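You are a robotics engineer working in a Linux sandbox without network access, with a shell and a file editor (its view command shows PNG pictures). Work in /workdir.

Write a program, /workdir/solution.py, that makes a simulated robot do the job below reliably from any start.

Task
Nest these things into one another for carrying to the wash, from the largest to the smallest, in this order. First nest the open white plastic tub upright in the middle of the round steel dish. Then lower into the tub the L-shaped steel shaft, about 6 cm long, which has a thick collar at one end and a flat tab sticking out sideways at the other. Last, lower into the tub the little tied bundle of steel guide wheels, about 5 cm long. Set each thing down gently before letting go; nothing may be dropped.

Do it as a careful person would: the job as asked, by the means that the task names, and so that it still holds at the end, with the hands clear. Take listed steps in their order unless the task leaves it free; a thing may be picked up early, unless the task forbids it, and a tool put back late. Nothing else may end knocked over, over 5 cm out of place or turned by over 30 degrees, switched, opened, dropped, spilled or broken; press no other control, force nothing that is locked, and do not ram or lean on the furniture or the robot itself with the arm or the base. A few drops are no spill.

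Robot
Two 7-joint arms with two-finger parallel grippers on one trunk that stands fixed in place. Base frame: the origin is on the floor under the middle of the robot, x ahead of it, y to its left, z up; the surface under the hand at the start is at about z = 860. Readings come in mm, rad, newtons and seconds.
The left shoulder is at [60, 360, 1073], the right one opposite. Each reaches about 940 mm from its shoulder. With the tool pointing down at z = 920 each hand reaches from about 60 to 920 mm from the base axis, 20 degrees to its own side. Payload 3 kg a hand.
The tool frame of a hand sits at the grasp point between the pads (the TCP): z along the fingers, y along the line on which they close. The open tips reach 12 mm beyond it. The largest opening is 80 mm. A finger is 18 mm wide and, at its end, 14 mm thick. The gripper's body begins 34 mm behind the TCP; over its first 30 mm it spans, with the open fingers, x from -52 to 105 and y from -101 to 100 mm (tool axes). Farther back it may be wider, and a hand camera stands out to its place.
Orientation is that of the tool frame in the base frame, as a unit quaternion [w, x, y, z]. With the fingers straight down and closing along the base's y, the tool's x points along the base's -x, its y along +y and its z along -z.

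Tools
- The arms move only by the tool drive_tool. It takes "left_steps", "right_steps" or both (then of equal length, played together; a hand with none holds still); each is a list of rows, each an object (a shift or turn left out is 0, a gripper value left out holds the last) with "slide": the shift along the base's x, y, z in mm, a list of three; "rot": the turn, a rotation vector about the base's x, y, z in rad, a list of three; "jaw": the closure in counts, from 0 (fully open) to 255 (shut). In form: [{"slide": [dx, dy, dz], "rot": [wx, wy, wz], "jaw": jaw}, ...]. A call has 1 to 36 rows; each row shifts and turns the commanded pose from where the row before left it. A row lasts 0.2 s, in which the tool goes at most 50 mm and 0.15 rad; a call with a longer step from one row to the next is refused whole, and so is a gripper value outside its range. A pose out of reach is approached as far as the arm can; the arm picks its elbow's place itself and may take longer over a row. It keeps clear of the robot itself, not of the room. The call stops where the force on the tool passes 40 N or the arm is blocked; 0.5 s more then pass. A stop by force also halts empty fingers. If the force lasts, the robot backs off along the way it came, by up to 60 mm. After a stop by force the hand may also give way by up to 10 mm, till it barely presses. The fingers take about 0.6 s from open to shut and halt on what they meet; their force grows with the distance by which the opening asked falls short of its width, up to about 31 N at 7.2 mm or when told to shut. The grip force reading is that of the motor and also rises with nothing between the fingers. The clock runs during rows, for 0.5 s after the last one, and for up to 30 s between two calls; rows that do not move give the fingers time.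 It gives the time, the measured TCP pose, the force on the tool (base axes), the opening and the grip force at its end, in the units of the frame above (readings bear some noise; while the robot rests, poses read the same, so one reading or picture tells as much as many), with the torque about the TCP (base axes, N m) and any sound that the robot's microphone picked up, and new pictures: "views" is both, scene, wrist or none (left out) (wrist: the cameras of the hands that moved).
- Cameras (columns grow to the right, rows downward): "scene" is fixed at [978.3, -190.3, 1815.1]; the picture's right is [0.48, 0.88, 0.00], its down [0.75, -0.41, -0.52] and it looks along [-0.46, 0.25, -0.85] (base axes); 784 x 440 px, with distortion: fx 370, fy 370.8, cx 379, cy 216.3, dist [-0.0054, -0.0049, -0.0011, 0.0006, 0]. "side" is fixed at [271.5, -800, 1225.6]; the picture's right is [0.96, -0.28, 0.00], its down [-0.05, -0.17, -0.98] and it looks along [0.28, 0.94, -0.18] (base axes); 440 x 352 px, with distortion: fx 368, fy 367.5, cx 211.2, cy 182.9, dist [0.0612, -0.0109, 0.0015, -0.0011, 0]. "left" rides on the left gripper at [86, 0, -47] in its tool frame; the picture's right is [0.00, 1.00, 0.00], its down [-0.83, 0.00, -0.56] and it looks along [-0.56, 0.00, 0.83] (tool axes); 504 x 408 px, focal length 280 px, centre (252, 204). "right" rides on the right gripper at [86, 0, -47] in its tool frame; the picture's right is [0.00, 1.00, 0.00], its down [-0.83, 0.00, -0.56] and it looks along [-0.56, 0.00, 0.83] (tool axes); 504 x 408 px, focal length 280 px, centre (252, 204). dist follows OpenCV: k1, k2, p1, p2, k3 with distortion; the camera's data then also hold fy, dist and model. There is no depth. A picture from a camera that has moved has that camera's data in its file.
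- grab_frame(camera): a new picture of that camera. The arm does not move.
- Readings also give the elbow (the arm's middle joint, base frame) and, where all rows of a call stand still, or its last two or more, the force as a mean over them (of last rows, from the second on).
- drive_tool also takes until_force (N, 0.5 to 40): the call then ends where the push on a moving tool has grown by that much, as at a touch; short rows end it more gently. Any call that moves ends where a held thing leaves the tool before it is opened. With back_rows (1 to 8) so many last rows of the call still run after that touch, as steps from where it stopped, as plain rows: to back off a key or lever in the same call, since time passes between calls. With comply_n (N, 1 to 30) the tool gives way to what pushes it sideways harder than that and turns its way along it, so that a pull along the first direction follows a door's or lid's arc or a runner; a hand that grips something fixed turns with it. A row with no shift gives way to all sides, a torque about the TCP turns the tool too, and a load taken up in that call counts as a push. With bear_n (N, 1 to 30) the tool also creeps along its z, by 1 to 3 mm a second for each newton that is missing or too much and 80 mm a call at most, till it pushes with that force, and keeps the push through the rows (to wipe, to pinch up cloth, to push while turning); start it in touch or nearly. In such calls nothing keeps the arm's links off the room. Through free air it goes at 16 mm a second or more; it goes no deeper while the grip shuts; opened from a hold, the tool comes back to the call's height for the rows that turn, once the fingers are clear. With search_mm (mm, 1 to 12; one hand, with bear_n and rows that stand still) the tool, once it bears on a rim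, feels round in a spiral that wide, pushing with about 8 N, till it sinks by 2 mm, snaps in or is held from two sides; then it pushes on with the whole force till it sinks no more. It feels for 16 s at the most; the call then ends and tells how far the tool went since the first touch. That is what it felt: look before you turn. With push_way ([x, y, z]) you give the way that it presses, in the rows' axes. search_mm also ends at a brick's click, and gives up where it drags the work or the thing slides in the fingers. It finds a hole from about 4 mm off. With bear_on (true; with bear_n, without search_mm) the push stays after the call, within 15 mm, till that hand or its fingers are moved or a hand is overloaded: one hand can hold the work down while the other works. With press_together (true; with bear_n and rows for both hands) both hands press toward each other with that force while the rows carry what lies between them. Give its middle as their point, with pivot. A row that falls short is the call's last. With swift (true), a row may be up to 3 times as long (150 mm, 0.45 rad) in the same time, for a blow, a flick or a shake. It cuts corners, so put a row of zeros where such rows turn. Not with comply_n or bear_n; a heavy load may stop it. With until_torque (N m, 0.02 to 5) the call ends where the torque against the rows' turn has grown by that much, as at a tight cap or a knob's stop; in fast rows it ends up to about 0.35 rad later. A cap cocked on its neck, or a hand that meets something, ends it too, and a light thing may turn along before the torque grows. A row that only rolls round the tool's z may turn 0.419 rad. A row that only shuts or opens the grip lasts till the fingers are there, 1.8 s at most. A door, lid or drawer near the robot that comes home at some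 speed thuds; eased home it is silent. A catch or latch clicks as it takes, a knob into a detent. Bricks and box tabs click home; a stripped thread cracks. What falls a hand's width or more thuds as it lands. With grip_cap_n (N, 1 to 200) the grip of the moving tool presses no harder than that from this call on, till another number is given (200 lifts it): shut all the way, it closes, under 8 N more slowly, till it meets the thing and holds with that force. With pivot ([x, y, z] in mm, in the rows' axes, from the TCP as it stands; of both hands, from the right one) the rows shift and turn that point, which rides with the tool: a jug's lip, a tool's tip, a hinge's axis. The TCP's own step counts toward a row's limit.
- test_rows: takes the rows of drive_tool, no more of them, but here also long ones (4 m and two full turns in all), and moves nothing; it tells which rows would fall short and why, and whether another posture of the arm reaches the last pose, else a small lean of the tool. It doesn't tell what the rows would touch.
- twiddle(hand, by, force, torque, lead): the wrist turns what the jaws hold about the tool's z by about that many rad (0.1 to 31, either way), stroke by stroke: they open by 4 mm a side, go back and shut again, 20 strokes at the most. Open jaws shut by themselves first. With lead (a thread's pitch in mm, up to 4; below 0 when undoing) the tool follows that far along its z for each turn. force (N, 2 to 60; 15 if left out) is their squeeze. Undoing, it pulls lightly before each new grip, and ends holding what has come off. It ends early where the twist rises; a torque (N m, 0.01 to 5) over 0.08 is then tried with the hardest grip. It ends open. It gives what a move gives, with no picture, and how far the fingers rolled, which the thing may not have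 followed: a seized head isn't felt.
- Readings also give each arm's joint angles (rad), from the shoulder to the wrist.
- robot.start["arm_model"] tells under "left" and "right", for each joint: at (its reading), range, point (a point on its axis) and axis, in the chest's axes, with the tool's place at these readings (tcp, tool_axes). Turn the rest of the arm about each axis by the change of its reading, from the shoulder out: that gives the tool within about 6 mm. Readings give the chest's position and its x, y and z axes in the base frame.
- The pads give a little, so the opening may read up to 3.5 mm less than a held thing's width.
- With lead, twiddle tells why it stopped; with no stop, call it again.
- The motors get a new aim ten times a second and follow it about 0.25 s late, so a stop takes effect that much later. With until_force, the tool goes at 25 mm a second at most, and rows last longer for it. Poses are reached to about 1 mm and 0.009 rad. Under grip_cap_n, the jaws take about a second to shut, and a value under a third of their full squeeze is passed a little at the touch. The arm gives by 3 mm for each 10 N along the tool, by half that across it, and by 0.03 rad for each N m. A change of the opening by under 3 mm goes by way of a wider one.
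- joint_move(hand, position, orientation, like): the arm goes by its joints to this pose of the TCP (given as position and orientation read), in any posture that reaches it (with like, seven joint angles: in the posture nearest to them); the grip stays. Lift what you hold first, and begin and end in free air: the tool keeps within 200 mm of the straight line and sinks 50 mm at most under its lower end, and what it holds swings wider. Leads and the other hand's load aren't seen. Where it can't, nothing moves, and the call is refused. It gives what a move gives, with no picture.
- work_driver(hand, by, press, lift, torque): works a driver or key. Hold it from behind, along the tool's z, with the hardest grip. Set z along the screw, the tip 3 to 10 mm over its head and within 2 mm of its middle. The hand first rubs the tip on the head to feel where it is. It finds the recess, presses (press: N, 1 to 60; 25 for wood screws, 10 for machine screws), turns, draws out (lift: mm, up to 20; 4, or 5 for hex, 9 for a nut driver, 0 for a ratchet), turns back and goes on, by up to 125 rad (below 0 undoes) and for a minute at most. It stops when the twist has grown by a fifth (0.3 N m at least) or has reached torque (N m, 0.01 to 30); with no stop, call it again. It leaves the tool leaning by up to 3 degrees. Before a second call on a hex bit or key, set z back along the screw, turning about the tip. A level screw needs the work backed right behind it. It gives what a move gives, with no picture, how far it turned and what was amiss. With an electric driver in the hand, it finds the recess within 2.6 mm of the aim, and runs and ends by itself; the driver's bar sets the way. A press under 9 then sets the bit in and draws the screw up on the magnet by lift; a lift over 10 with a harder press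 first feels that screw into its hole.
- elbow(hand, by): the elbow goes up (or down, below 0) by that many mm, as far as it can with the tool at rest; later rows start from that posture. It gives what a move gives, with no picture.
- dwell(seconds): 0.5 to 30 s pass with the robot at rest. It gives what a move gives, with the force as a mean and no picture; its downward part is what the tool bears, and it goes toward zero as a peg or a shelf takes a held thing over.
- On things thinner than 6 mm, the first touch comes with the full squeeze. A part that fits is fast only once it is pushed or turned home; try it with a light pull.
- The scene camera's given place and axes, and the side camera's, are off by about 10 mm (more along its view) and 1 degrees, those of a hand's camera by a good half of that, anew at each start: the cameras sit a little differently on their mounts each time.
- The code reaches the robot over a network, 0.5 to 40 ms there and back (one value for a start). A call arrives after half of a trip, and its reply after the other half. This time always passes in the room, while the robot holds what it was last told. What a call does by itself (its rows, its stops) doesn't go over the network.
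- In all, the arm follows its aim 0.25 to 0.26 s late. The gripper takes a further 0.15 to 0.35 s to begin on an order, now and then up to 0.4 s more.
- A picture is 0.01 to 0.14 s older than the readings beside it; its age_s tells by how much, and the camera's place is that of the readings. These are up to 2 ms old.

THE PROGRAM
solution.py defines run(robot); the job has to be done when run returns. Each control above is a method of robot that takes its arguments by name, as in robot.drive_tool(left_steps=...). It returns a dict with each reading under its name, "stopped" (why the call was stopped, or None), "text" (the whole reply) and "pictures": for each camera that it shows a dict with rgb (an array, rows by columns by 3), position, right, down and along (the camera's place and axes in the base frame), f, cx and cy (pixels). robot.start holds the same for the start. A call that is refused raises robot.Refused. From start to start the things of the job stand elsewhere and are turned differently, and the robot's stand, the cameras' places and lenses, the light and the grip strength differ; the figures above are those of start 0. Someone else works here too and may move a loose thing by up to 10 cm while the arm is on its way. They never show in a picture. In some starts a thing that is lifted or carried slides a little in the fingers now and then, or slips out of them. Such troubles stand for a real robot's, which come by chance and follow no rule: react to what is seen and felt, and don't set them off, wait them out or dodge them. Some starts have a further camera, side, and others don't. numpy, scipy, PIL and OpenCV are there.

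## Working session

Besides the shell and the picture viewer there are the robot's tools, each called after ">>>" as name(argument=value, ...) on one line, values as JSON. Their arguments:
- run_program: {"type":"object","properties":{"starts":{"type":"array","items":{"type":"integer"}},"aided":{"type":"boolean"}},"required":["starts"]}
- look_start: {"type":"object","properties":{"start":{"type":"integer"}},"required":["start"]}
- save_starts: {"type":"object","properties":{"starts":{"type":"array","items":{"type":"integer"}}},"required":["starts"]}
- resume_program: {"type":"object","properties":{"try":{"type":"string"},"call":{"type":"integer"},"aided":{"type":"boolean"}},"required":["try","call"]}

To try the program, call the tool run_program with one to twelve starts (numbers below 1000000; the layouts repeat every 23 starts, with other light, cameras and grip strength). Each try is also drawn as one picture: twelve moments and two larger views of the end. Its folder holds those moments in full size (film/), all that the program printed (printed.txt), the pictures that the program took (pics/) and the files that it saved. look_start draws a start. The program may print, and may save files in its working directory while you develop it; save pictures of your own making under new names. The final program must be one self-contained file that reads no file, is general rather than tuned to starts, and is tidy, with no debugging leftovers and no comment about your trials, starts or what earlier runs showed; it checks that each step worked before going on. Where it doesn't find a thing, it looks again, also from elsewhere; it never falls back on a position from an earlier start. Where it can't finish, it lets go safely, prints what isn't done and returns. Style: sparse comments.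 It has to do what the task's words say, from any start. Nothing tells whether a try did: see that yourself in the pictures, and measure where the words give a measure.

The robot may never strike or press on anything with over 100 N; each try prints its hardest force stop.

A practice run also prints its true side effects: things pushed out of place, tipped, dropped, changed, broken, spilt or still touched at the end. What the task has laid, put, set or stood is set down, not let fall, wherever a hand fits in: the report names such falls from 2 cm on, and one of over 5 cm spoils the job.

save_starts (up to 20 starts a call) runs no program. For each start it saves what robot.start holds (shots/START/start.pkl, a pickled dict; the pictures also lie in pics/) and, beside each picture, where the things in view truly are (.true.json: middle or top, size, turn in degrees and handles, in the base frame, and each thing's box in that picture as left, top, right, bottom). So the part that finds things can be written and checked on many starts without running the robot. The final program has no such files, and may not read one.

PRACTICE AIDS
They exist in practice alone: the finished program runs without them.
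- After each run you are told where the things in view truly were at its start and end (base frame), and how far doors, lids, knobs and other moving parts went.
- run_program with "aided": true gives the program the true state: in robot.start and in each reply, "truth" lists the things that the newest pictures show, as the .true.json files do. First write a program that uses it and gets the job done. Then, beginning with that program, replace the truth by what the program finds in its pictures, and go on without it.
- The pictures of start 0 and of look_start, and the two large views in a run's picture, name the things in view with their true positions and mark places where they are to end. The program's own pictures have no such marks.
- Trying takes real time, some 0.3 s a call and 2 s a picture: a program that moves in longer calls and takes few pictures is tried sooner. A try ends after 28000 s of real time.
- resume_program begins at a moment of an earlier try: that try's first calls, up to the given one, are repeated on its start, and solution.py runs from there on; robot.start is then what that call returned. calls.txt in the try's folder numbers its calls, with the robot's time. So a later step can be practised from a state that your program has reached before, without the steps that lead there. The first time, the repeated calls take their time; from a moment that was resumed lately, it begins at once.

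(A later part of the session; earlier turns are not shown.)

```bash
cd /workdir && sed -n 420,760p solution.py
```

```text
        middle = np.mean(TWIST_RANGE)
        return middle + wrap(self.sign * (self.bearing(point) - facing) - middle)

    def slack(self, pos, axes):
        """Millimetres left before the arm is stretched out or folded up at this pose."""
        flange = pos - 207 * axes[:, 2] - self.shoulder
        along = flange @ axes[:, 2]
        wrist = np.hypot(along, np.sqrt(np.maximum(np.sum(flange ** 2, -1) - along ** 2, 0)) - 88)
        return np.minimum(719 - wrist, wrist - 225)

    def drive(self, rows, **options):
        try:
            reply = self.robot.drive_tool(**{self.side + "_steps": rows}, **options)
        except self.robot.Refused as refusal:
            self.aim = self.pos, *self.aim[1:]
            raise Trouble(f"a move was refused: {refusal}") from None
        self.read(reply)
        if self.grasped is not None and self.gap < 0.3 * self.grasped:
            self.grasped = None
            raise Trouble("the thing slipped out of the fingers")
        return reply["stopped"]

    def glide(self, pos, facing, lean, step, gap=None, **options):
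        """Go in a straight line; tells why it stopped short, if it did."""
        start, end = np.hstack(self.aim), np.hstack([pos, facing, lean])
        change = end - start
        count = max(1, int(np.ceil(max(np.linalg.norm(change[:3]) / step, np.linalg.norm(change[3:]) / 0.13))))
        shares = np.ones(count)
        if count > 1 and step > 12:
            shares = np.append(np.append(0.5, shares[1:]), 0.5)
        marks = start + np.outer(np.append(0, np.cumsum(shares)) / count, change)
        for first in range(0, len(marks) - 1, 36):
            part = marks[first:first + 37]
            rows = [{"slide": (b - a)[:3].tolist(),
                     "rot": Rotation.from_matrix(tool_axes(b[3], b[4:]) @ tool_axes(a[3], a[4:]).T).as_rotvec().tolist()}
                    for a, b in zip(part, part[1:])]
            if gap is not None:
                rows[0]["jaw"] = round(255 * (1 - gap / 80))
            self.aim = part[-1, :3], part[-1, 3], part[-1, 4:]
            stopped = self.drive(rows, **options)
            if stopped:
                return stopped
        return None

    def move(self, pos, facing=None, lean=None, step=45, gap=None):
        lean = self.aim[2] if lean is None else lean
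        facing = self.aim[1] if facing is None else self.facing(pos, self.twist(pos, facing))
        stopped = self.glide(pos, facing, lean, step, gap)
        if not stopped and np.linalg.norm(self.pos - pos) < 12:
            return
        raise Trouble(f"the {self.side} hand did not get to its place")

    def shift(self, offset, step=15, gap=None):
        self.move(self.aim[0] + offset, step=step, gap=gap)

    def rise(self, z):
        """Go up to this height, drawing in where the arm would be stretched."""
        if self.pos[2] < z - 5:
            pos = at(self.aim[0], z)
            for _ in range(20):
                if self.slack(pos, self.axes) > 2 or apart(pos, self.shoulder) < 600:
                    break
                pos -= 3 * heading(self.bearing(pos))
            self.move(pos, step=25)

    def feel_down(self, z, force=2.5, step=2.5):
        """Sink toward this height till something is touched; tells whether it was."""
        return bool(self.glide(at(self.aim[0], z), self.aim[1], self.aim[2], step, until_force=force))

    def settle(self, pos):
        """Take out what the hand still lacks to this place."""
        for _ in range(2):
            if np.linalg.norm(pos - self.pos) > 1.2:
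                self.shift(pos - self.pos, step=8)

    def open(self, gap):
        self.grasped = None
        self.drive([{"jaw": round(255 * (1 - gap / 80))}, {}, {}])

    def close(self, narrowest, widest):
        """Shut the fingers; tells whether they hold something of the expected width."""
        self.drive([{"jaw": 255}])
        self.drive([{}])
        if narrowest < self.gap < widest:
            self.grasped = self.gap
        return self.grasped is not None

    def look(self):
        picture = self.robot.grab_frame(camera=self.side)["pictures"][self.side]
        return View(picture, self.gap, self.mount, self.wood)

    def overlook(self, point, height):
        """A picture from straight above the point, or from as near to that as the arm gets."""
        reach, outward = apart(point, self.shoulder), heading(self.bearing(point))
        facing = self.facing(point, np.interp(reach, [400, 780], [2.8, 0.1]))
        lean = heading(facing) * rad(np.interp(reach, [680, 780], [18, 34]))
        axes = tool_axes(facing, lean)
        pos = at(point, self.table + height) - axes @ CAMERA
        for _ in range(100):
            if self.slack(pos, axes) > 15:
                break
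            pos += outward * (-5 if reach > 500 else 5)
        self.travel(pos, facing, lean, gap=None if self.grasped else 80)
        self.unwind()
        return self.look()

    def unwind(self):
        """Where the shoulder's joints have wandered toward their ends, bring them back; the hand stays."""
        if self.grasped or max(abs(self.joints[0]), abs(self.joints[2])) < 1.6:
            return
        pos, facing, lean = self.aim
        like = [0, abs(self.joints[1]), self.bearing(pos), self.joints[3], 0, self.joints[5],
                self.sign * (self.twist(pos, facing) - np.pi)]
        x, y, z, w = Rotation.from_matrix(tool_axes(facing, lean)).as_quat()
        try:
            self.read(self.robot.joint_move(hand=self.side, position=pos.tolist(), orientation=[w, x, y, z],
                                            like=[float(q) for q in like]))
        except self.robot.Refused:
            pass

    def travel(self, pos, facing, lean, step=45, gap=None):
        """Go to a pose by a way that passes over everything on the bench."""
        clear = self.table + 130
        if apart(pos, self.pos) > 90:
            self.rise(clear if pos[2] >= clear else min(clear, self.pos[2] + 80))
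        self.move(pos, facing, lean, step, gap)

    def calibrate(self):
        """Look at the bench from several sides to learn how the camera sits; gives the pictures."""
        views, mirror = [], np.array([1, self.sign, 1])
        for pos, twist, tilt in (((310, 60, 420), 4.1, 0), ((480, 0, 270), 3.8, 0), ((560, 40, 240), 2.0, 0),
                                 ((620, 40, 270), 0.1, 0), ((560, 30, 220), 0.0, 25)):
            pos = pos * mirror + UP * TABLE
            self.move(pos, self.facing(pos, twist), heading(self.bearing(pos)) * rad(tilt), gap=80)
            views.append(self.look())
        self.mount, self.table, self.wood, agreeing = calibrate(views, np.array([560, 60]) * mirror[:2])
        if agreeing < 60:
            raise Trouble(f"the {self.side} camera could not be checked against the bench")
        return views

    def park(self):
        self.rise(self.table + 160)
        pos = np.array([380, -self.sign * 600, TABLE + 440])
        self.move(at(self.pos + (self.shoulder - self.pos) * 0.15, TABLE + 400), lean=np.zeros(3))
        self.move(pos, self.facing(pos, np.pi), np.zeros(3))


# ---------------------------------------------------------------- grips

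# For each part: the jaws' gap on the way in, the widths that count as a hold, and where the TCP goes.
GRIPS = {
    "shaft": SimpleNamespace(gap=33, widths=(16, 24), along=-1.0, tips=1.5, rest=0.0, turn=0.0,
                             droop=18, droops=(12, 42)),
    "wheels": SimpleNamespace(gap=20, widths=(4, 11), along=0.0, tips=18.5, rest=17.0, turn=np.pi / 2,
                              droop=0, droops=(-22, 22)),
}


# Points on the gripper's body, its fittings and the camera, in the tool's axes.
PALM = np.array([(x, y, z) for x, z in ((-30, -50), (-20, -34), (20, -34), (30, -50)) for y in range(-100, 101, 10)]
                + [*product(range(-52, -27, 6), range(-18, 19, 4), [-38]), *product((75, 105), (-15, 0, 15), [-34])])
HOVER = 18.0


def hand_points(gap):
    """Points on the parts of the hand that come nearest to the bench, in the tool's axes."""
    fingers = [(x, side * (gap / 2 + y), z) for side in (-1, 1) for x in (-9, 0, 9)
               for y, z in ((1, TIP), (7, TIP), (14, TIP), (20, -12), (26, -22))]
    return np.vstack([fingers, PALM] + [circle(55, 16) + (0, 0, z) for z in (-100, -150, -200)])


class Ground:
    """What stands round a part: clutter, which is whatever isn't bare wood, and the known things."""

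    def __init__(self, view, part, blocks):
        self.plan, self.base = Plan(part.pose[:2] - 260, part.pose[:2] + 260, 2.0), part.base
        grid = self.plan.pixels(view, part.base + 6)
        self.clutter = np.float32(np.where(view.shows(grid), sample(view.solid, grid), 1) > 0.5) * 14
        self.known = np.full_like(self.clutter, -100)
        for points in part.solids:
            self.mark(self.clutter, posed(points, part.pose, 0), 0, 7)
        for level in range(0, 90, 2):
            for points in blocks:
                if points[:, 2].max() > level:
                    self.mark(self.known, points[points[:, 2] > level], level + 1, 2)

    def mark(self, heights, points, height, border):
        hull = cv2.convexHull(np.int32(np.rint((points[:, :2] - self.plan.low) / self.plan.cell)))
        cv2.fillConvexPoly(heights, hull, float(height))
        cv2.polylines(heights, [hull], True, float(height), border)

    def overlaps(self, points):
        """How deep the points would lie in the clutter, in sum, and in a known thing, at most."""
        clutter, known = (self.plan.read(h, points) + self.base - points[:, 2] for h in (self.clutter, self.known))
        return float(np.maximum(clutter, 0).sum()), float(known.max())


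def grip_pose(part, style):
    """The tool's pose for a grip, given as (half turns, skew, pitch, roll)."""
    grip, (half_turns, skew, pitch, roll) = GRIPS[part.name], style
    facing = part.pose[2] + grip.turn + half_turns * np.pi + rad(skew)
    lean = heading(facing) * rad(pitch) + heading(facing + np.pi / 2) * rad(roll)
    axes = tool_axes(facing, lean)
    corners = np.array(list(product((-9, 9), (-grip.gap / 2 - 7, grip.gap / 2 + 7), [TIP]))) @ axes.T
    pos = posed(np.array([grip.along, 0, grip.tips - corners[:, 2].min()]), part.pose, part.base)
    pos -= at(axes[:, 2], 0) * 8
    return pos, facing, lean


def choose_grip(arm, part, ground, direct):
    """The best grip that the arm can reach; a direct one also suits lowering the part into the tub."""
    grip, best = GRIPS[part.name], None
    hand = hand_points(grip.gap)
    for style in product((0, 1), (0, -6, 6, -12, 12), range(-44, 45, 2), (0, -4, 4)):
        half_turns, skew, pitch, roll = style
        droop = -pitch if part.name == "shaft" and half_turns else pitch
        if direct and not grip.droops[0] <= droop <= grip.droops[1]:
            continue
        cost = 0.3 * abs(droop - grip.droop) * direct + 0.1 * abs(pitch) + 0.3 * abs(skew) + 0.9 * abs(roll)
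        if best is not None and cost > best.cost:
            continue
        pos, facing, lean = grip_pose(part, style)
        axes, twist = tool_axes(facing, lean), arm.twist(pos, facing)
        slack = arm.slack(pos, axes)
        if slack < 1.5 or not TWIST_RANGE[0] < twist < TWIST_RANGE[1]:
            continue
        clutter, known = ground.overlaps(pos + hand @ axes.T)
        cost += 0.5 * max(0, 8 - slack) + 0.06 * clutter + 1.5 * max(0, known + 4) + 0.3 * abs(twist)
        if known < 0 and (best is None or cost < best.cost):
            best = SimpleNamespace(cost=cost, style=style, direct=direct)
    return best


def plan_lowering(arm, tub, held, taken):
    """The tool's pose in the tub that sets the held part on free floor with most room round the fingers.

    Gives the TCP's offsets from the middle of the rim, over the tub and at the bottom, and the tool's attitude.
    """
    offsets = np.stack(np.meshgrid(np.arange(-28, 29, 2.0), np.arange(-12, 13, 1.5), [0]), -1).reshape(-1, 1, 3)
    span = (arm.gap + PLAY) / 2 + 26
    knuckles = np.array(list(product((-10.5, 10.5), (-span, span), [-24])))
    body = np.vstack(held.solids)
    floor = Plan((-80, -80), (80, 80), 1.0)
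    free = np.ones(floor.xy.shape[:2], np.uint8)
    for points in taken:
        cv2.fillConvexPoly(free, cv2.convexHull(np.int32(np.rint(points[:, :2] - floor.low))), 0)
    space = cv2.distanceTransform(free, cv2.DIST_L2, 5) - cv2.distanceTransform(1 - free, cv2.DIST_L2, 5)
    best = SimpleNamespace(merit=-50)
    for twist, tilt in product(np.arange(0.6, 4.1, 0.15), (0, 3, 6, 9, 12, 15)):
        facing, lean = arm.facing(tub, twist), heading(arm.bearing(tub)) * rad(tilt)
        axes = tool_axes(facing, lean)
        shifts = offsets @ turn(UP * facing).T
        part, fingers, palm = (shifts + points @ axes.T for points in (body[::3], knuckles, PALM))
        part_out, fingers_out, palm_out = (np.hypot(p[..., 0], p[..., 1]) for p in (part, fingers, palm))
        depth = -(body @ axes.T)[:, 2].min()
        needed = TUB_HEIGHT - TUB_FLOOR - depth
        sink = np.where(np.abs(palm_out - TUB_RADIUS) < 6, palm[..., 2], needed).min(1).clip(max=needed)
        room = np.minimum(46 - fingers_out.max(1), 42.5 - part_out.max(1))
        slack = arm.slack(tub + UP * (depth + HOVER) + shifts[:, 0], axes)
        aside = floor.read(space, part).min(1)
        merit = np.minimum(room, 5) + 0.05 * room - 2 * np.maximum(1.5 - room, 0)
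        merit += np.minimum(aside, 6) - 2 * np.maximum(1 - aside, 0) - 0.4 * (needed - sink)
        merit -= 0.3 * tilt + 0.1 * twist + 0.3 * np.maximum(12 - slack, 0) + 100 * (slack < 4)
        index = int(np.argmax(merit))
        if merit[index] > best.merit:
            best = SimpleNamespace(merit=merit[index], facing=facing, lean=lean,
                                   over=at(shifts[index, 0], depth + HOVER), bottom=at(shifts[index, 0], -sink[index]))
    if best.merit == -50:
        raise Trouble("the tub is out of reach")
    return best


# ---------------------------------------------------------------- the job

ZONE = (200, -380), (720, 520)
WALL = 48.0


class Job:
    def __init__(self, robot):
        self.arms = {side: Arm(robot, side) for side in ("right", "left")}
        self.arm = self.arms["right"]
        self.rims, self.parts, self.done, self.inside = {}, {}, [], []
        self.held = None

    def rim_height(self, name, place=None):
        if name == "dish":
            return self.arm.table + DISH_HEIGHT
        nested = "tub" in self.done or place is not None and apart(place, self.rims["dish"]) < 25
        return self.arm.table + TUB_HEIGHT + DISH_FLOOR * nested

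    def see_rim(self, view, name, around, radius):
        fits = find_rim(view, name, self.rim_height(name, around), around[:2] - radius, around[:2] + radius)
        if name == "tub":
            # The edge of the empty dish's floor looks like the tub's rim, but has no bright lip.
            fits = [fit for fit in fits if fit.lipped or apart(fit.centre, self.rims["dish"]) > 55]
        if fits and fits[0].score > (0.44 if name == "tub" else 0.35) and fits[0].seen > 0.3:
            self.rims[name] = fits[0].centre
            return fits[0].centre
        return None

    def locate_rim(self, name):
        """Look for the tub or the dish from above: where it was seen last, then all over the bench."""
        places = [self.rims[known] for known in dict.fromkeys((name, "dish")) if known in self.rims]
        for place in places + [np.array(p, float) for p in product((360, 560), (-150, 100, 330))]:
            centre = self.see_rim(self.arm.overlook(place, 330), name, place, 190)
            if centre is not None:
                return centre
        raise Trouble(f"the {name} was not found")

    def begin(self):
        self.arms["left"].park()
        survey = self.arm.calibrate()[0]
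        for name in ("dish", "tub"):
            fits = find_rim(survey, name, self.rim_height(name), *ZONE)
            fits = [f for f in fits if all(apart(f.centre, c) > 60 for c in self.rims.values())]
            if fits:
                self.rims[name] = fits[0].centre

    # ------------------------------------------------------------ the tub

    def wall_grip(self, rim, twist):
        """The pose that pinches the wall of a tub with this rim, leaning as the wall does."""
        facing = self.arm.facing(rim, twist)
        inward = heading(facing + self.arm.sign * np.pi / 2)
        return rim - inward * (WALL - 1) - UP * 15, facing, inward * rad(5)

    def wall_twist(self, rim):
        def merit(twist):
            pos, facing, lean = self.wall_grip(rim, twist)
            slack = min(self.arm.slack(pos + UP * z, tool_axes(facing, lean)) for z in (0, 80))
            return min(slack, 60) - 10 * abs(twist - np.pi / 2)
        return max(np.arange(0.1, 4.3, 0.1), key=merit)

    def pick_tub(self):
        arm, rim = self.arm, self.rims["tub"]
        for height in (90, 50, 50, 50, 50, 50):
            twist = self.wall_twist(rim)
            pos, facing, lean = self.wall_grip(rim, twist)
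            arm.travel(pos + UP * height, facing, lean, gap=28)
            before, rim = rim, self.see_rim(arm.look(), "tub", rim, 130)
```

```bash
cd /workdir && sed -n 760,1085p solution.py
```

```text
            before, rim = rim, self.see_rim(arm.look(), "tub", rim, 130)
            if rim is None:
                rim = self.locate_rim("tub")
            elif height == 50 and apart(before, rim) < 4:
                break
        else:
            raise Trouble("the tub was not seen under the hand")
        pos = self.wall_grip(rim, twist)[0]
        arm.settle(pos + UP * 35 - lean * 15)
        if arm.feel_down(pos[2], force=4, step=5):
            raise Trouble("the fingers met something over the tub")
        if not arm.close(1.0, 9):
            raise Trouble("the fingers missed the tub's wall")
        middle = (rim - arm.pos) @ arm.axes
        middle[1] = -arm.sign * WALL
        shell = np.vstack([circle(TUB_RADIUS, 24), circle(45, 24) - UP * TUB_HEIGHT])
        self.held = SimpleNamespace(name="tub", solids=[middle + shell @ arm.axes], rim=middle,
                                    facing=facing, lean=lean, height=arm.pos[2] - rim[2] + arm.table + TUB_HEIGHT)

    def tub_over(self, dish, height):
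        """The pose that holds the tub upright with its foot this high over the dish's rim."""
        rim = dish + UP * (TUB_HEIGHT + height)
        _, facing, lean = self.wall_grip(rim, self.wall_twist(rim))
        return rim - tool_axes(facing, lean) @ self.held.rim, facing, lean

    def look_past_held(self):
        view = self.arm.look()
        view.cover(self.arm.pos + np.vstack(self.held.solids) @ self.arm.axes.T)
        return view

    def set_tub(self):
        arm, dish = self.arm, self.rims["dish"]
        if apart(self.rims["tub"], dish) < 25 and arm.pos[2] < self.tub_over(dish, -10)[0][2]:
            arm.shift(UP * 5)
        else:
            arm.rise(self.tub_over(dish, 20)[0][2])
            for _ in range(6):
                arm.move(*self.tub_over(dish, 20), step=30)
                before, dish = dish, self.see_rim(self.look_past_held(), "dish", dish, 130)
                if dish is None:
                    dish = self.locate_rim("dish")
                elif apart(before, dish) < 6:
                    break
            else:
                raise Trouble("the dish was not seen under the tub")
            arm.move(*self.tub_over(dish, 0), step=10)
        floor = self.tub_over(dish, DISH_FLOOR - DISH_HEIGHT)[0]
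        arm.settle(at(floor, arm.pos[2]))
        touched = arm.pos[2] > floor[2] + 12 and arm.feel_down(floor[2] + 10, force=2.5, step=5)
        touched = touched or arm.feel_down(floor[2] - 14, force=2, step=2)
        if not touched or arm.pos[2] > floor[2] + 20:
            raise Trouble("the tub did not meet the dish's floor")
        self.held = None
        arm.open(24)
        arm.shift(-arm.axes[:, 2] * 50)
        self.rims["tub"] = at(dish, self.rim_height("tub", dish))

    def off_centre(self):
        """How far the tub stands from the dish's middle, as seen from above."""
        view = self.arm.overlook(self.rims["tub"], 260)
        dish = self.see_rim(view, "dish", self.rims["dish"], 120)
        tub = self.see_rim(view, "tub", self.rims["dish"], 60)
        if tub is None or dish is None:
            raise Trouble("the tub was not seen standing in the dish")
        return apart(tub, dish)

    def centre_tub(self, tolerance):
        for _ in range(2):
            if self.off_centre() < tolerance:
                return
            self.pick_tub()
            self.set_tub()
        if self.off_centre() > 2 * tolerance:
            raise Trouble("the tub stands off the dish's middle")

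    def nest_tub(self):
        if self.held is None:
            self.locate_rim("dish")
            if "tub" not in self.rims:
                self.locate_rim("tub")
            self.pick_tub()
        self.set_tub()
        self.centre_tub(5)

    # ------------------------------------------------------------ the parts

    def see_part(self, view, name, around, radius, least=0.47):
        fits = find_part(view, name, self.arm.table, around, radius)
        if fits and fits[0].score > least:
            self.parts[name] = fits[0]
            return fits[0]
        return None

    def locate_part(self, name):
        places = [self.parts[name].pose] if name in self.parts else []
        for place in places + [np.array(p, float) for p in product((830, 620, 420), (-110, 120))]:
            view = self.arm.overlook(place, 260)
            part = self.see_part(view, name, view.eye, 190)
            if part is not None:
                return part, view
        raise Trouble(f"the {name} was not found")

    def blocks(self, name):
        """The known things that stand in the hand's way."""
        found = [at(self.rims["dish"], DISH_HEIGHT) + circle(DISH_RADIUS, 16),
                 at(self.rims["tub"], DISH_FLOOR + TUB_HEIGHT) + circle(TUB_RADIUS, 16)]
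        for other, part in self.parts.items():
            if other != name and other not in self.done:
                found += [posed(points, part.pose, 0) for points in part.solids]
        return found

    def pick_part(self, part, choice):
        arm, name = self.arm, part.name
        grip = GRIPS[name]
        for _ in range(4):
            pos, facing, lean = grip_pose(part, choice.style)
            over = pos + UP * 45
            while arm.slack(over, tool_axes(facing, lean)) < 2:
                over -= heading(arm.bearing(over)) * 2
            arm.travel(over, facing, lean, gap=grip.gap)
            before, part = part, self.see_part(arm.look(), name, part.pose, 25, 0.42)
            if part is None:
                raise Trouble(f"the {name} is no longer in its place")
            if apart(before.pose, part.pose) < 6:
                break
        else:
            raise Trouble(f"the {name} does not lie still")
        part.pose[2] = before.pose[2] + wrap(2 * (part.pose[2] - before.pose[2])) / 2
        pos, facing, lean = grip_pose(part, choice.style)
        arm.move(pos + UP * 16, facing, lean, step=15)
        arm.settle(pos + UP * 15)
        back = grip.tips - grip.rest
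        arm.feel_down(pos[2] - back - 9, force=2, step=2)
        if arm.pos[2] > pos[2] + 6:
            raise Trouble(f"the fingers met something over the {name}")
        sunk = arm.pos[2] + back - pos[2]
        arm.settle(pos + UP * sunk)
        if not arm.close(*grip.widths):
            raise Trouble(f"the fingers missed the {name}")
        squared = part.pose + [0, 0, rad(choice.style[1])]
        solids = [(posed(points, squared, part.base + sunk) - arm.pos) @ arm.axes for points in part.solids]
        self.held = SimpleNamespace(name=name, solids=solids, choice=choice, facing=facing, lean=lean,
                                    height=arm.pos[2])
        arm.rise(arm.pos[2] + 55)

    def free_spot(self):
        """A place on the bare bench that is clear of everything and easy to reach."""
        middle = np.array([520.0, -140.0])
        view, plan = self.arm.overlook(middle, 330), Plan(middle - 260, middle + 260, 2.0)
        grid = plan.pixels(view, self.arm.table)
        light = sample(view.light, grid)
        bare = view.shows(grid) & (sample(view.solid, grid) < 0.5) & (light > np.median(light) - 0.6)
        bare = cv2.medianBlur(bare.astype(np.uint8), 5)
        room = cv2.distanceTransform(bare, cv2.DIST_L2, 5) * plan.cell
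        to_dish, reach = (np.linalg.norm(plan.xy - p[:2], axis=-1) for p in (self.rims["dish"], self.arm.shoulder))
        merit = np.minimum(room, 80) + np.minimum(to_dish, 230) - 0.1 * np.abs(reach - 580)
        return plan.xy[np.unravel_index(np.argmax(merit), merit.shape)]

    def put_down(self, spot):
        """Set the held thing on the bench as it was before, turned so that it is easy to take again."""
        arm, held = self.arm, self.held
        facing = arm.facing(spot, 0.6 + np.pi * (held.name == "shaft" and held.choice.style[0]))
        lean = turn(UP * (facing - held.facing)) @ held.lean
        middle = tool_axes(facing, lean) @ np.vstack(held.solids).mean(0)
        arm.move(at(spot - middle[:2], held.height + 90), facing, lean, step=30)
        arm.shift(-UP * 60)
        if not arm.feel_down(held.height - 12, force=2, step=2):
            raise Trouble(f"the {held.name} did not meet the bench")
        self.leave_held()
        arm.open(arm.gap + 12)
        arm.shift(UP * 50)

    def leave_held(self):
        """The held thing is to be looked for under the hand from now on."""
        middle = self.arm.pos + self.arm.axes @ np.vstack(self.held.solids).mean(0)
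        if self.held.name == "tub":
            self.rims["tub"] = at(middle, self.rim_height("tub", middle))
        else:
            self.parts[self.held.name].pose[:2] = middle[:2]
        self.held = None

    def over_tub(self, offset, facing, lean):
        """Bring the hand to this offset from the middle of the tub's rim, as last seen from there."""
        arm, tub = self.arm, self.rims["tub"]
        away = at(arm.pos - tub - offset, 0)
        if np.linalg.norm(away) > 100:
            arm.move(tub + offset + away * min(0.5, 140 / np.linalg.norm(away)), facing, lean, step=30)
        for _ in range(6):
            arm.move(tub + offset, facing, lean, step=30)
            before, tub = tub, self.see_rim(self.look_past_held(), "tub", tub, 130)
            if tub is None:
                tub = self.locate_rim("tub")
            elif apart(before, tub) < 5:
                return tub
        raise Trouble("the tub was not seen under the hand")

    def lower_part(self):
        """Lower the held part till it touches; where that comes too early, try another spot in the tub."""
        arm, held, taken = self.arm, self.held, list(self.inside)
        for shortfall in (10, 14, 28):
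            plan = plan_lowering(arm, self.rims["tub"], held, taken)
            tub = self.over_tub(plan.over, plan.facing, plan.lean)
            bottom = tub[2] + plan.bottom[2]
            arm.settle(tub + plan.over - UP * 8)
            touched = arm.feel_down(bottom + 12, force=3, step=5) or arm.feel_down(bottom - 8, force=2, step=1.5)
            solids = [arm.pos - tub + points @ arm.axes.T for points in held.solids]
            if touched and arm.pos[2] < bottom + shortfall:
                self.inside = solids[:2]
                return self.let_go()
            taken.append(np.vstack(solids).mean(0) + circle(8, 12))
            arm.rise(tub[2] + plan.over[2])
        raise Trouble(f"the {held.name} did not come to rest in the tub")

    def let_go(self):
        """Open a little in the tub, and feel above the part that it has stayed behind."""
        arm, held, width = self.arm, self.held, self.arm.gap
        for extra in (PLAY, PLAY + 4, PLAY + 8):
            self.held = None
            arm.open(width + extra)
            low = arm.pos[2]
            arm.shift(UP * 28)
            if not arm.close(0.6 * width, 80):
                arm.shift(UP * 40)
                return
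            self.held = held
            arm.feel_down(low - 5, force=2, step=2)
        raise Trouble(f"the {held.name} sticks in the fingers")

    def grip_for(self, part, view, direct):
        return choose_grip(self.arm, part, Ground(view, part, self.blocks(part.name)), direct)

    def move_aside(self, name):
        spot = self.free_spot()
        part, view = self.locate_part(name)
        choice = self.grip_for(part, view, False)
        if choice is None:
            raise Trouble(f"the hand can't get at the {name}")
        self.pick_part(part, choice)
        self.put_down(spot)

    def fell_in(self, name):
        """Whether the part left the fingers over the tub's mouth and shows nowhere around the tub."""
        tub = self.rims["tub"]
        if self.held is not None or name not in self.parts or apart(self.parts[name].pose, tub) > TUB_RADIUS:
            return False
        return self.see_part(self.arm.overlook(tub, 260), name, tub, 190) is None

    def take_part(self, name):
        """Pick the part up in a grip that suits the tub; where there is none, make room first."""
        for _ in range(3):
            part, view = self.locate_part(name)
            wheels = self.see_part(view, "wheels", view.eye, 190) if name == "shaft" else None
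            choice = self.grip_for(part, view, True)
            if choice is not None:
                return self.pick_part(part, choice)
            self.move_aside("wheels" if wheels is not None and apart(wheels.pose, part.pose) < 110 else name)
        raise Trouble(f"the hand can't get at the {name}")

    def nest_part(self, name):
        if self.fell_in(name):
            print(f"The {name} fell into the tub.")
            return
        if self.held is not None and not self.held.choice.direct:
            self.put_down(self.free_spot())
        if self.held is None:
            self.take_part(name)
        self.lower_part()

    # ------------------------------------------------------------ the whole

    def recover(self):
        """Get the hand clear after a step that failed."""
        arm = self.arm
        if arm.grasped is None:
            if self.held is not None:
                self.leave_held()
            arm.open(min(80, arm.gap + 8))
        arm.rise(arm.table + 130)

    def persist(self, step, *arguments):
        for attempt in range(6):
            try:
                if attempt:
                    self.recover()
                return step(*arguments)
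            except Trouble as trouble:
                print("Trouble:", trouble)
        raise Trouble("no try was left")

    def check_nest(self):
        if self.held is not None:
            self.set_tub()
        self.centre_tub(8)

    def work(self):
        self.persist(self.begin)
        self.persist(self.nest_tub)
        self.done.append("tub")
        for name in ("shaft", "wheels"):
            self.persist(self.nest_part, name)
            self.done.append(name)
        self.persist(self.check_nest)

    def give_up(self):
        """Set down what the hand still holds, and draw it back."""
        self.recover()
        if self.held is not None:
            self.put_down(self.free_spot())
        self.arm.rise(self.arm.table + 160)


def run(robot):
    job = Job(robot)
    try:
        job.work()
    except Trouble as trouble:
        left = [name for name in ("tub", "shaft", "wheels") if name not in job.done]
        print(f"Not done: {', '.join(left) or 'centring the tub'} ({trouble})")
        try:
            job.give_up()
        except Trouble as trouble:
            print("The hand is not clear:", trouble)
```

>>> run_program(starts=[300,301,302,303,304,305,306,307,308,309,310,311], aided=false)

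```text
start 300: the program ran to its end; ended at 137 s after 83 calls; force stops 0; side effects: none; picture: runs/016_start300/film.png
truly, at the start (base frame, mm): screw tub middle [395.0, -57.0, 894.0], turned 85.0 degrees; steel parts dish middle [521.0, 312.0, 881.0], turned 101.0 degrees; flag shaft middle [904.0, -74.0, 869.0], turned -9.0 degrees; tied guide wheels middle [835.0, -70.0, 875.0], turned 97.0 degrees; bagged timing belt middle [670.0, -130.0, 865.0], turned 16.0 degrees; lifting lever middle [629.0, 521.0, 1044.0], turned to 0.0 degrees (shut 0.0, open 30.0); bagged timing belt middle [677.0, -258.0, 865.0], turned 6.0 degrees; bagged timing belt middle [709.0, -177.0, 863.0], turned -22.0 degrees; bagged timing belt middle [666.0, -58.0, 867.0], turned -11.0 degrees; bagged timing belt top middle [717.0, -116.0, 863.0], turned to 0.0 degrees (shut 0.0, open 70.0); bagged timing belt top middle [731.0, -260.0, 863.0], turned to 0.0 degrees (shut 0.0, open 70.0); bagged timing belt top middle [718.0, -64.0, 866.0], turned to 0.0 degrees (shut 0.0, open 70.0); bagged timing belt top middle [753.0, -199.0, 862.0], turned to 0.0 degrees (shut 0.0, open 70.0); bagged timing belt top middle [764.0, -104.0, 861.0], turned to -0.0 degrees (shut 0.0, open 70.0); hex spring post middle [696.0, 4.0, 863.0], turned -109.0 degrees; socket screw middle [702.0, 1.0, 862.0], turned 82.0 degrees
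truly, at the end (base frame, mm): screw tub middle [523.0, 312.0, 908.0], turned 108.0 degrees; steel parts dish middle [521.0, 312.0, 881.0], turned 101.0 degrees; flag shaft middle [509.0, 304.0, 887.0], turned -163.0 degrees; tied guide wheels middle [543.0, 324.0, 893.0], turned 111.0 degrees; lifting lever middle [629.0, 521.0, 1044.0], turned to 0.0 degrees (shut 0.0, open 30.0); bagged adjusting bolt middle [723.0, 112.0, 865.0], turned -7.0 degrees; bagged guide strips middle [756.0, 169.0, 864.0], turned 14.0 degrees; gauge spindle middle [639.0, 585.0, 998.0], slid to -0.0 (shut 0.0, open 30.0); long adjusting screw middle [708.0, 44.0, 866.0], turned -33.0 degrees; socket screw middle [770.0, 132.0, 862.0], turned 157.0 degrees; bagged adjusting bolt top middle [761.0, 109.0, 863.0], turned to 0.3 degrees (shut 0.0, open 70.0); round spring post middle [728.0, 66.0, 862.0], turned -174.0 degrees; bagged guide strips top middle [795.0, 181.0, 862.0], turned to 0.0 degrees (shut 0.0, open 70.0); short adjusting bolt middle [708.0, 36.0, 864.0], turned -25.0 degrees; round spring post middle [742.0, 79.0, 862.0], turned 171.0 degrees; long adjusting screw middle [728.0, 60.0, 863.0], turned -173.0 degrees
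truly, parts that move: lifting lever turns from 0 (shut) to 30 (open) degrees: 0 at the start, 0 to 0 on the way, 0 at the end; bagged timing belt top turns from 0 (shut) to 70 (open) degrees: 0 at the start, 0 to 0 on the way, 0 at the end; bagged timing belt top turns from 0 (shut) to 70 (open) degrees: 0 at the start, 0 to 0 on the way, 0 at the end; bagged timing belt top turns from 0 (shut) to 70 (open) degrees: 0 at the start, 0 to 0 on the way, 0 at the end; bagged timing belt top turns from 0 (shut) to 70 (open) degrees: 0 at the start, 0 to 0 on the way, 0 at the end; bagged timing belt top turns from 0 (shut) to 70 (open) degrees: -0 at the start, -0 to -0 on the way, -0 at the end; gauge spindle slides from 0 (shut) to 30 (open) mm: -0 at the start, -0 to -0 on the way, -0 at the end; bagged timing belt top turns from 0 (shut) to 70 (open) degrees: 0 at the start, 0 to 0 on the way, 0 at the end

start 301: the program ran to its end; ended at 128 s after 81 calls; force stops 0; side effects: none; picture: runs/016_start301/film.png
truly, at the start (base frame, mm): screw tub middle [379.0, -155.0, 894.0], turned 173.0 degrees; steel parts dish middle [479.0, 142.0, 881.0], turned -50.0 degrees; flag shaft middle [904.0, -174.0, 869.0], turned -9.0 degrees; tied guide wheels middle [835.0, -170.0, 875.0], turned 97.0 degrees; lifting lever middle [629.0, 421.0, 1044.0], turned to 0.0 degrees (shut 0.0, open 30.0); bagged timing belt middle [677.0, -359.0, 865.0], turned 6.0 degrees; bagged timing belt middle [670.0, -230.0, 865.0], turned 16.0 degrees; bagged timing belt middle [709.0, -277.0, 863.0], turned -22.0 degrees; bagged timing belt top middle [731.0, -360.0, 863.0], turned to 0.0 degrees (shut 0.0, open 70.0); bagged timing belt middle [666.0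, -158.0, 867.0], turned -11.0 degrees; bagged timing belt top middle [717.0, -216.0, 863.0], turned to 0.0 degrees (shut 0.0, open 70.0); bagged adjusting bolt middle [723.0, 12.0, 865.0], turned -7.0 degrees; bagged timing belt top middle [753.0, -299.0, 862.0], turned to 0.0 degrees (shut 0.0, open 70.0); bagged guide strips middle [756.0, 69.0, 864.0], turned 14.0 degrees; long adjusting screw middle [708.0, -56.0, 866.0], turned -33.0 degrees; bagged timing belt top middle [718.0, -165.0, 866.0], turned to 0.0 degrees (shut 0.0, open 70.0)
truly, at the end (base frame, mm): screw tub middle [482.0, 139.0, 908.0], turned 108.0 degrees; steel parts dish middle [479.0, 142.0, 881.0], turned -50.0 degrees; flag shaft middle [486.0, 151.0, 885.0], turned 22.0 degrees; tied guide wheels middle [483.0, 165.0, 895.0], turned 5.0 degrees; lifting lever middle [629.0, 421.0, 1044.0], turned to 0.0 degrees (shut 0.0, open 30.0); bagged adjusting bolt middle [723.0, 12.0, 865.0], turned -7.0 degrees; long adjusting screw middle [708.0, -56.0, 866.0], turned -33.0 degrees; bagged guide strips middle [756.0, 69.0, 864.0], turned 14.0 degrees; short adjusting bolt middle [708.0, -64.0, 864.0], turned -25.0 degrees; short adjusting bolt middle [690.0, -90.0, 863.0], turned -112.0 degrees; round spring post middle [728.0, -34.0, 862.0], turned -174.0 degrees; gauge spindle middle [639.0, 485.0, 998.0], slid to -0.0 (shut 0.0, open 30.0); round spring post middle [742.0, -21.0, 862.0], turned 171.0 degrees; long adjusting screw middle [728.0, -40.0, 863.0], turned -173.0 degrees; hex spring post middle [696.0, -97.0, 863.0], turned -109.0 degrees; socket screw middle [702.0, -91.0, 865.0], turned 71.0 degrees
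truly, parts that move: lifting lever turns from 0 (shut) to 30 (open) degrees: 0 at the start, 0 to 0 on the way, 0 at the end; bagged timing belt top turns from 0 (shut) to 70 (open) degrees: 0 at the start, 0 to 0 on the way, 0 at the end; bagged timing belt top turns from 0 (shut) to 70 (open) degrees: 0 at the start, 0 to 0 on the way, 0 at the end; bagged timing belt top turns from 0 (shut) to 70 (open) degrees: 0 at the start, 0 to 0 on the way, 0 at the end; bagged timing belt top turns from 0 (shut) to 70 (open) degrees: 0 at the start, 0 to 0 on the way, 0 at the end; bagged timing belt top turns from 0 (shut) to 70 (open) degrees: -0 at the start, -0 to -0 on the way, -0 at the end; gauge spindle slides from 0 (shut) to 30 (open) mm: -0 at the start, -0 to -0 on the way, -0 at the end; gauge zero key slides from 0 (shut) to 2 (open) mm: -0 at the start, -0 to -0 on the way, -0 at the end

start 302: the program ran to its end; ended at 133 s after 80 calls; force stops 0; side effects: none; picture: runs/016_start302/film.png
truly, at the start (base frame, mm): screw tub middle [458.0, -45.0, 894.0], turned 91.0 degrees; steel parts dish middle [412.0, 289.0, 881.0], turned -85.0 degrees; flag shaft middle [904.0, -124.0, 869.0], turned -9.0 degrees; tied guide wheels middle [835.0, -120.0, 875.0], turned 97.0 degrees; bagged timing belt middle [677.0, -308.0, 865.0], turned 6.0 degrees; bagged timing belt middle [670.0, -180.0, 865.0], turned 16.0 degrees; bagged timing belt middle [709.0, -227.0, 863.0], turned -22.0 degrees; lifting lever middle [629.0, 471.0, 1044.0], turned to 0.0 degrees (shut 0.0, open 30.0); bagged timing belt top middle [731.0, -310.0, 863.0], turned to 0.0 degrees (shut 0.0, open 70.0); bagged timing belt top middle [717.0, -166.0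, 863.0], turned to 0.0 degrees (shut 0.0, open 70.0); bagged timing belt top middle [753.0, -249.0, 862.0], turned to 0.0 degrees (shut 0.0, open 70.0); bagged timing belt middle [666.0, -108.0, 867.0], turned -11.0 degrees; bagged adjusting bolt middle [723.0, 62.0, 865.0], turned -7.0 degrees; bagged timing belt top middle [718.0, -114.0, 866.0], turned to 0.0 degrees (shut 0.0, open 70.0); bagged timing belt top middle [786.0, -299.0, 862.0], turned to -0.0 degrees (shut 0.0, open 70.0); bagged timing belt top middle [764.0, -154.0, 861.0], turned to -0.0 degrees (shut 0.0, open 70.0)
truly, at the end (base frame, mm): screw tub middle [411.0, 289.0, 908.0], turned 115.0 degrees; steel parts dish middle [412.0, 289.0, 881.0], turned -85.0 degrees; flag shaft middle [405.0, 277.0, 886.0], turned -137.0 degrees; tied guide wheels middle [396.0, 309.0, 893.0], turned 41.0 degrees; lifting lever middle [629.0, 471.0, 1044.0], turned to 0.0 degrees (shut 0.0, open 30.0); gauge spindle middle [639.0, 535.0, 998.0], slid to -0.0 (shut 0.0, open 30.0); height gauge middle [665.0, 535.0, 967.0], turned -90.0 degrees; bagged adjusting bolt middle [723.0, 62.0, 865.0], turned -7.0 degrees; bagged guide strips middle [756.0, 119.0, 864.0], turned 14.0 degrees
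truly, parts that move: lifting lever turns from 0 (shut) to 30 (open) degrees: 0 at the start, 0 to 0 on the way, 0 at the end; bagged timing belt top turns from 0 (shut) to 70 (open) degrees: 0 at the start, 0 to 0 on the way, 0 at the end; bagged timing belt top turns from 0 (shut) to 70 (open) degrees: 0 at the start, 0 to 0 on the way, 0 at the end; bagged timing belt top turns from 0 (shut) to 70 (open) degrees: 0 at the start, 0 to 0 on the way, 0 at the end; bagged timing belt top turns from 0 (shut) to 70 (open) degrees: 0 at the start, 0 to 0 on the way, 0 at the end; bagged timing belt top turns from 0 (shut) to 70 (open) degrees: -0 at the start, -0 to -0 on the way, -0 at the end; bagged timing belt top turns from 0 (shut) to 70 (open) degrees: -0 at the start, -0 to -0 on the way, -0 at the end; bagged timing belt top turns from 0 (shut) to 70 (open) degrees: -0 at the start, -0 to -0 on the way, -0 at the end

start 303: the program ran to its end; ended at 134 s after 86 calls; force stops 0; side effects: none; picture: runs/016_start303/film.png
truly, at the start (base frame, mm): screw tub middle [357.0, -113.0, 894.0], turned 112.0 degrees; steel parts dish middle [399.0, 113.0, 881.0], turned 169.0 degrees; flag shaft middle [854.0, -124.0, 869.0], turned -9.0 degrees; tied guide wheels middle [785.0, -120.0, 875.0], turned 97.0 degrees; bagged timing belt middle [627.0, -308.0, 865.0], turned 6.0 degrees; bagged timing belt top middle [681.0, -310.0, 863.0], turned to 0.0 degrees (shut 0.0, open 70.0); lifting lever middle [579.0, 471.0, 1044.0], turned to 0.0 degrees (shut 0.0, open 30.0); bagged timing belt middle [659.0, -227.0, 863.0], turned -22.0 degrees; bagged timing belt top middle [736.0, -299.0, 862.0], turned to -0.0 degrees (shut 0.0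, open 70.0); bagged timing belt top middle [703.0, -249.0, 862.0], turned to 0.0 degrees (shut 0.0, open 70.0); bagged timing belt middle [620.0, -180.0, 865.0], turned 16.0 degrees; bagged timing belt top middle [752.0, -261.0, 861.0], turned to -0.0 degrees (shut 0.0, open 70.0); bagged timing belt top middle [667.0, -166.0, 863.0], turned to 0.0 degrees (shut 0.0, open 70.0); small harness plug middle [806.0, -269.0, 870.0], turned -170.0 degrees; braided harness middle [799.0, -277.0, 866.0]; red harness wire middle [790.0, -244.0, 866.0]
truly, at the end (base frame, mm): screw tub middle [401.0, 109.0, 908.0], turned 125.0 degrees; steel parts dish middle [399.0, 113.0, 881.0], turned 169.0 degrees; flag shaft middle [406.0, 120.0, 885.0], turned 28.0 degrees; tied guide wheels middle [400.0, 134.0, 895.0], turned 9.0 degrees; lifting lever middle [579.0, 471.0, 1044.0], turned to 0.0 degrees (shut 0.0, open 30.0); gauge spindle middle [589.0, 535.0, 998.0], slid to -0.0 (shut 0.0, open 30.0); bagged adjusting bolt middle [673.0, 62.0, 865.0], turned -7.0 degrees; long adjusting screw middle [658.0, -6.0, 866.0], turned -33.0 degrees; short adjusting bolt middle [658.0, -14.0, 864.0], turned -25.0 degrees; short adjusting bolt middle [640.0, -40.0, 863.0], turned -112.0 degrees; hex spring post middle [646.0, -46.0, 863.0], turned -109.0 degrees; round spring post middle [678.0, 16.0, 862.0], turned -174.0 degrees; socket screw middle [652.0, -40.0, 865.0], turned 71.0 degrees; long adjusting screw middle [678.0, 10.0, 863.0], turned -173.0 degrees; bagged guide strips middle [706.0, 119.0, 864.0], turned 14.0 degrees; round spring post middle [692.0, 29.0, 862.0], turned 171.0 degrees
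truly, parts that move: bagged timing belt top turns from 0 (shut) to 70 (open) degrees: 0 at the start, 0 to 0 on the way, 0 at the end; lifting lever turns from 0 (shut) to 30 (open) degrees: 0 at the start, 0 to 0 on the way, 0 at the end; bagged timing belt top turns from 0 (shut) to 70 (open) degrees: -0 at the start, -0 to -0 on the way, -0 at the end; bagged timing belt top turns from 0 (shut) to 70 (open) degrees: 0 at the start, 0 to 0 on the way, 0 at the end; bagged timing belt top turns from 0 (shut) to 70 (open) degrees: -0 at the start, -0 to -0 on the way, -0 at the end; bagged timing belt top turns from 0 (shut) to 70 (open) degrees: 0 at the start, 0 to 0 on the way, 0 at the end; gauge spindle slides from 0 (shut) to 30 (open) mm: -0 at the start, -0 to -0 on the way, -0 at the end; bagged timing belt top turns from 0 (shut) to 70 (open) degrees: 0 at the start, 0 to 0 on the way, 0 at the end

start 304: the program ran to its end; ended at 129 s after 82 calls; force stops 0; side effects: none; picture: runs/016_start304/film.png
truly, at the start (base frame, mm): screw tub middle [458.0, 21.0, 894.0], turned -30.0 degrees; steel parts dish middle [347.0, 201.0, 881.0], turned 105.0 degrees; flag shaft middle [904.0, -124.0, 869.0], turned -9.0 degrees; tied guide wheels middle [835.0, -120.0, 875.0], turned 97.0 degrees; lifting lever middle [629.0, 471.0, 1044.0], turned to 0.0 degrees (shut 0.0, open 30.0); bagged timing belt middle [670.0, -180.0, 865.0], turned 16.0 degrees; bagged timing belt middle [666.0, -108.0, 867.0], turned -11.0 degrees; gauge spindle middle [639.0, 535.0, 998.0], slid to -0.0 (shut 0.0, open 30.0); bagged timing belt top middle [717.0, -166.0, 863.0], turned to 0.0 degrees (shut 0.0, open 70.0); bagged timing belt top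 middle [718.0, -115.0, 866.0], turned to 0.0 degrees (shut 0.0, open 70.0); bagged timing belt middle [709.0, -227.0, 863.0], turned -22.0 degrees; bagged timing belt middle [677.0, -309.0, 865.0], turned 6.0 degrees; hex spring post middle [696.0, -47.0, 863.0], turned -109.0 degrees; socket screw middle [702.0, -41.0, 865.0], turned 71.0 degrees; short adjusting bolt middle [690.0, -40.0, 863.0], turned -112.0 degrees; socket screw middle [707.0, -53.0, 862.0], turned 83.0 degrees
truly, at the end (base frame, mm): screw tub middle [345.0, 199.0, 908.0], turned -11.0 degrees; steel parts dish middle [347.0, 201.0, 881.0], turned 105.0 degrees; flag shaft middle [345.0, 210.0, 885.0], turned 37.0 degrees; tied guide wheels middle [339.0, 224.0, 895.0], turned 20.0 degrees; lifting lever middle [629.0, 471.0, 1044.0], turned to 0.0 degrees (shut 0.0, open 30.0); gauge spindle middle [639.0, 535.0, 998.0], slid to -0.0 (shut 0.0, open 30.0)
truly, parts that move: lifting lever turns from 0 (shut) to 30 (open) degrees: 0 at the start, 0 to 0 on the way, 0 at the end; gauge spindle slides from 0 (shut) to 30 (open) mm: -0 at the start, -0 to -0 on the way, -0 at the end; bagged timing belt top turns from 0 (shut) to 70 (open) degrees: 0 at the start, 0 to 0 on the way, 0 at the end; bagged timing belt top turns from 0 (shut) to 70 (open) degrees: 0 at the start, 0 to 0 on the way, 0 at the end; gauge zero key slides from 0 (shut) to 2 (open) mm: -0 at the start, -0 to -0 on the way, -0 at the end; bagged timing belt top turns from 0 (shut) to 70 (open) degrees: 0 at the start, 0 to 0 on the way, 0 at the end; bagged timing belt top turns from 0 (shut) to 70 (open) degrees: -0 at the start, -0 to -0 on the way, -0 at the end; stop unit plunger slides from 0 (shut) to 5 (open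) mm: -0 at the start, -0 to -0 on the way, -0 at the end

start 305: the program ran to its end; ended at 126 s after 82 calls; force stops 0; side effects: none; picture: runs/016_start305/film.png
truly, at the start (base frame, mm): screw tub middle [352.0, -1.0, 894.0], turned 149.0 degrees; steel parts dish middle [296.0, 203.0, 881.0], turned 93.0 degrees; flag shaft middle [854.0, -74.0, 869.0], turned -9.0 degrees; tied guide wheels middle [785.0, -70.0, 875.0], turned 97.0 degrees; bagged timing belt middle [659.0, -177.0, 863.0], turned -22.0 degrees; bagged timing belt top middle [681.0, -260.0, 863.0], turned to 0.0 degrees (shut 0.0, open 70.0); bagged timing belt middle [627.0, -259.0, 865.0], turned 6.0 degrees; bagged timing belt top middle [703.0, -199.0, 862.0], turned to 0.0 degrees (shut 0.0, open 70.0); bagged timing belt top middle [736.0, -249.0, 862.0], turned to -0.0 degrees (shut 0.0, open 70.0); bagged timing belt middle [620.0, -130.0, 865.0], turned 16.0 degrees; bagged timing belt top middle [751.0, -211.0, 861.0], turned to -0.0 degrees (shut 0.0, open 70.0); bagged timing belt top middle [667.0, -116.0, 863.0], turned to 0.0 degrees (shut 0.0, open 70.0); small harness plug middle [806.0, -219.0, 870.0], turned -170.0 degrees; red harness wire middle [790.0, -194.0, 866.0]; bagged timing belt top middle [714.0, -104.0, 861.0], turned to -0.0 degrees (shut 0.0, open 70.0); braided harness middle [799.0, -227.0, 866.0]
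truly, at the end (base frame, mm): screw tub middle [296.0, 203.0, 908.0], turned 174.0 degrees; steel parts dish middle [296.0, 203.0, 881.0], turned 93.0 degrees; flag shaft middle [301.0, 216.0, 885.0], turned 40.0 degrees; tied guide wheels middle [290.0, 223.0, 896.0], turned 22.0 degrees; lifting lever middle [579.0, 521.0, 1044.0], turned to 0.0 degrees (shut 0.0, open 30.0); gauge spindle middle [589.0, 585.0, 998.0], slid to -0.0 (shut 0.0, open 30.0)
truly, parts that move: bagged timing belt top turns from 0 (shut) to 70 (open) degrees: 0 at the start, 0 to 0 on the way, 0 at the end; bagged timing belt top turns from 0 (shut) to 70 (open) degrees: 0 at the start, 0 to 0 on the way, 0 at the end; bagged timing belt top turns from 0 (shut) to 70 (open) degrees: -0 at the start, -0 to -0 on the way, -0 at the end; bagged timing belt top turns from 0 (shut) to 70 (open) degrees: -0 at the start, -0 to -0 on the way, -0 at the end; bagged timing belt top turns from 0 (shut) to 70 (open) degrees: 0 at the start, 0 to 0 on the way, 0 at the end; bagged timing belt top turns from 0 (shut) to 70 (open) degrees: -0 at the start, -0 to -0 on the way, -0 at the end; lifting lever turns from 0 (shut) to 30 (open) degrees: 0 at the start, 0 to 0 on the way, 0 at the end; gauge spindle slides from 0 (shut) to 30 (open) mm: -0 at the start, -0 to -0 on the way, -0 at the end

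start 306: the program ran to its end; ended at 129 s after 83 calls; force stops 0; side effects: none; picture: runs/016_start306/film.png
truly, at the start (base frame, mm): screw tub middle [401.0, -64.0, 894.0], turned 18.0 degrees; steel parts dish middle [442.0, 221.0, 881.0], turned -15.0 degrees; flag shaft middle [904.0, -124.0, 869.0], turned -9.0 degrees; tied guide wheels middle [835.0, -120.0, 875.0], turned 97.0 degrees; lifting lever middle [629.0, 471.0, 1044.0], turned to 0.0 degrees (shut 0.0, open 30.0); bagged adjusting bolt middle [723.0, 62.0, 865.0], turned -7.0 degrees; bagged guide strips middle [756.0, 119.0, 864.0], turned 14.0 degrees; bagged timing belt middle [677.0, -309.0, 865.0], turned 6.0 degrees; bagged timing belt middle [709.0, -227.0, 863.0], turned -22.0 degrees; gauge spindle middle [639.0, 535.0, 998.0], slid to -0.0 (shut 0.0, open 30.0); socket screw middle [770.0, 81.0, 862.0], turned 157.0 degrees; bagged timing belt middle [670.0, -180.0, 865.0], turned 16.0 degrees; bagged guide strips top middle [795.0, 131.0, 862.0], turned to 0.0 degrees (shut 0.0, open 70.0); bagged adjusting bolt top middle [761.0, 59.0, 863.0], turned to 0.3 degrees (shut 0.0, open 70.0); bagged timing belt top middle [731.0, -310.0, 863.0], turned to 0.0 degrees (shut 0.0, open 70.0); long adjusting screw middle [708.0, -6.0, 866.0], turned -33.0 degrees
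truly, at the end (base frame, mm): screw tub middle [446.0, 214.0, 908.0], turned 29.0 degrees; steel parts dish middle [442.0, 221.0, 881.0], turned -15.0 degrees; flag shaft middle [450.0, 228.0, 887.0], turned 25.0 degrees; tied guide wheels middle [454.0, 198.0, 893.0], turned 24.0 degrees; lifting lever middle [629.0, 471.0, 1044.0], turned to 0.0 degrees (shut 0.0, open 30.0); gauge spindle middle [639.0, 535.0, 998.0], slid to -0.0 (shut 0.0, open 30.0); bagged adjusting bolt middle [723.0, 62.0, 865.0], turned -7.0 degrees; long adjusting screw middle [708.0, -6.0, 866.0], turned -33.0 degrees; bagged guide strips middle [756.0, 119.0, 864.0], turned 14.0 degrees; short adjusting bolt middle [708.0, -14.0, 864.0], turned -25.0 degrees; short adjusting bolt middle [690.0, -40.0, 863.0], turned -112.0 degrees; round spring post middle [728.0, 16.0, 862.0], turned -174.0 degrees; long adjusting screw middle [728.0, 10.0, 863.0], turned -173.0 degrees; round spring post middle [742.0, 29.0, 862.0], turned 171.0 degrees; hex spring post middle [696.0, -47.0, 863.0], turned -109.0 degrees; socket screw middle [702.0, -41.0, 865.0], turned 71.0 degrees
truly, parts that move: lifting lever turns from 0 (shut) to 30 (open) degrees: 0 at the start, 0 to 0 on the way, 0 at the end; gauge spindle slides from 0 (shut) to 30 (open) mm: -0 at the start, -0 to -0 on the way, -0 at the end; bagged guide strips top turns from 0 (shut) to 70 (open) degrees: 0 at the start, 0 to 0 on the way, 0 at the end; bagged adjusting bolt top turns from 0 (shut) to 70 (open) degrees: 0.3 at the start, 0.3 to 0.3 on the way, 0.3 at the end; bagged timing belt top turns from 0 (shut) to 70 (open) degrees: 0 at the start, 0 to 0 on the way, 0 at the end; bagged timing belt top turns from 0 (shut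) to 70 (open) degrees: 0 at the start, 0 to 0 on the way, 0 at the end; bagged timing belt top turns from 0 (shut) to 70 (open) degrees: 0 at the start, 0 to 0 on the way, 0 at the end; bagged timing belt top turns from 0 (shut) to 70 (open) degrees: 0 at the start, 0 to 0 on the way, 0 at the end

start 307: the program ran to its end; ended at 133 s after 79 calls; force stops 0; side effects: none; picture: runs/016_start307/film.png
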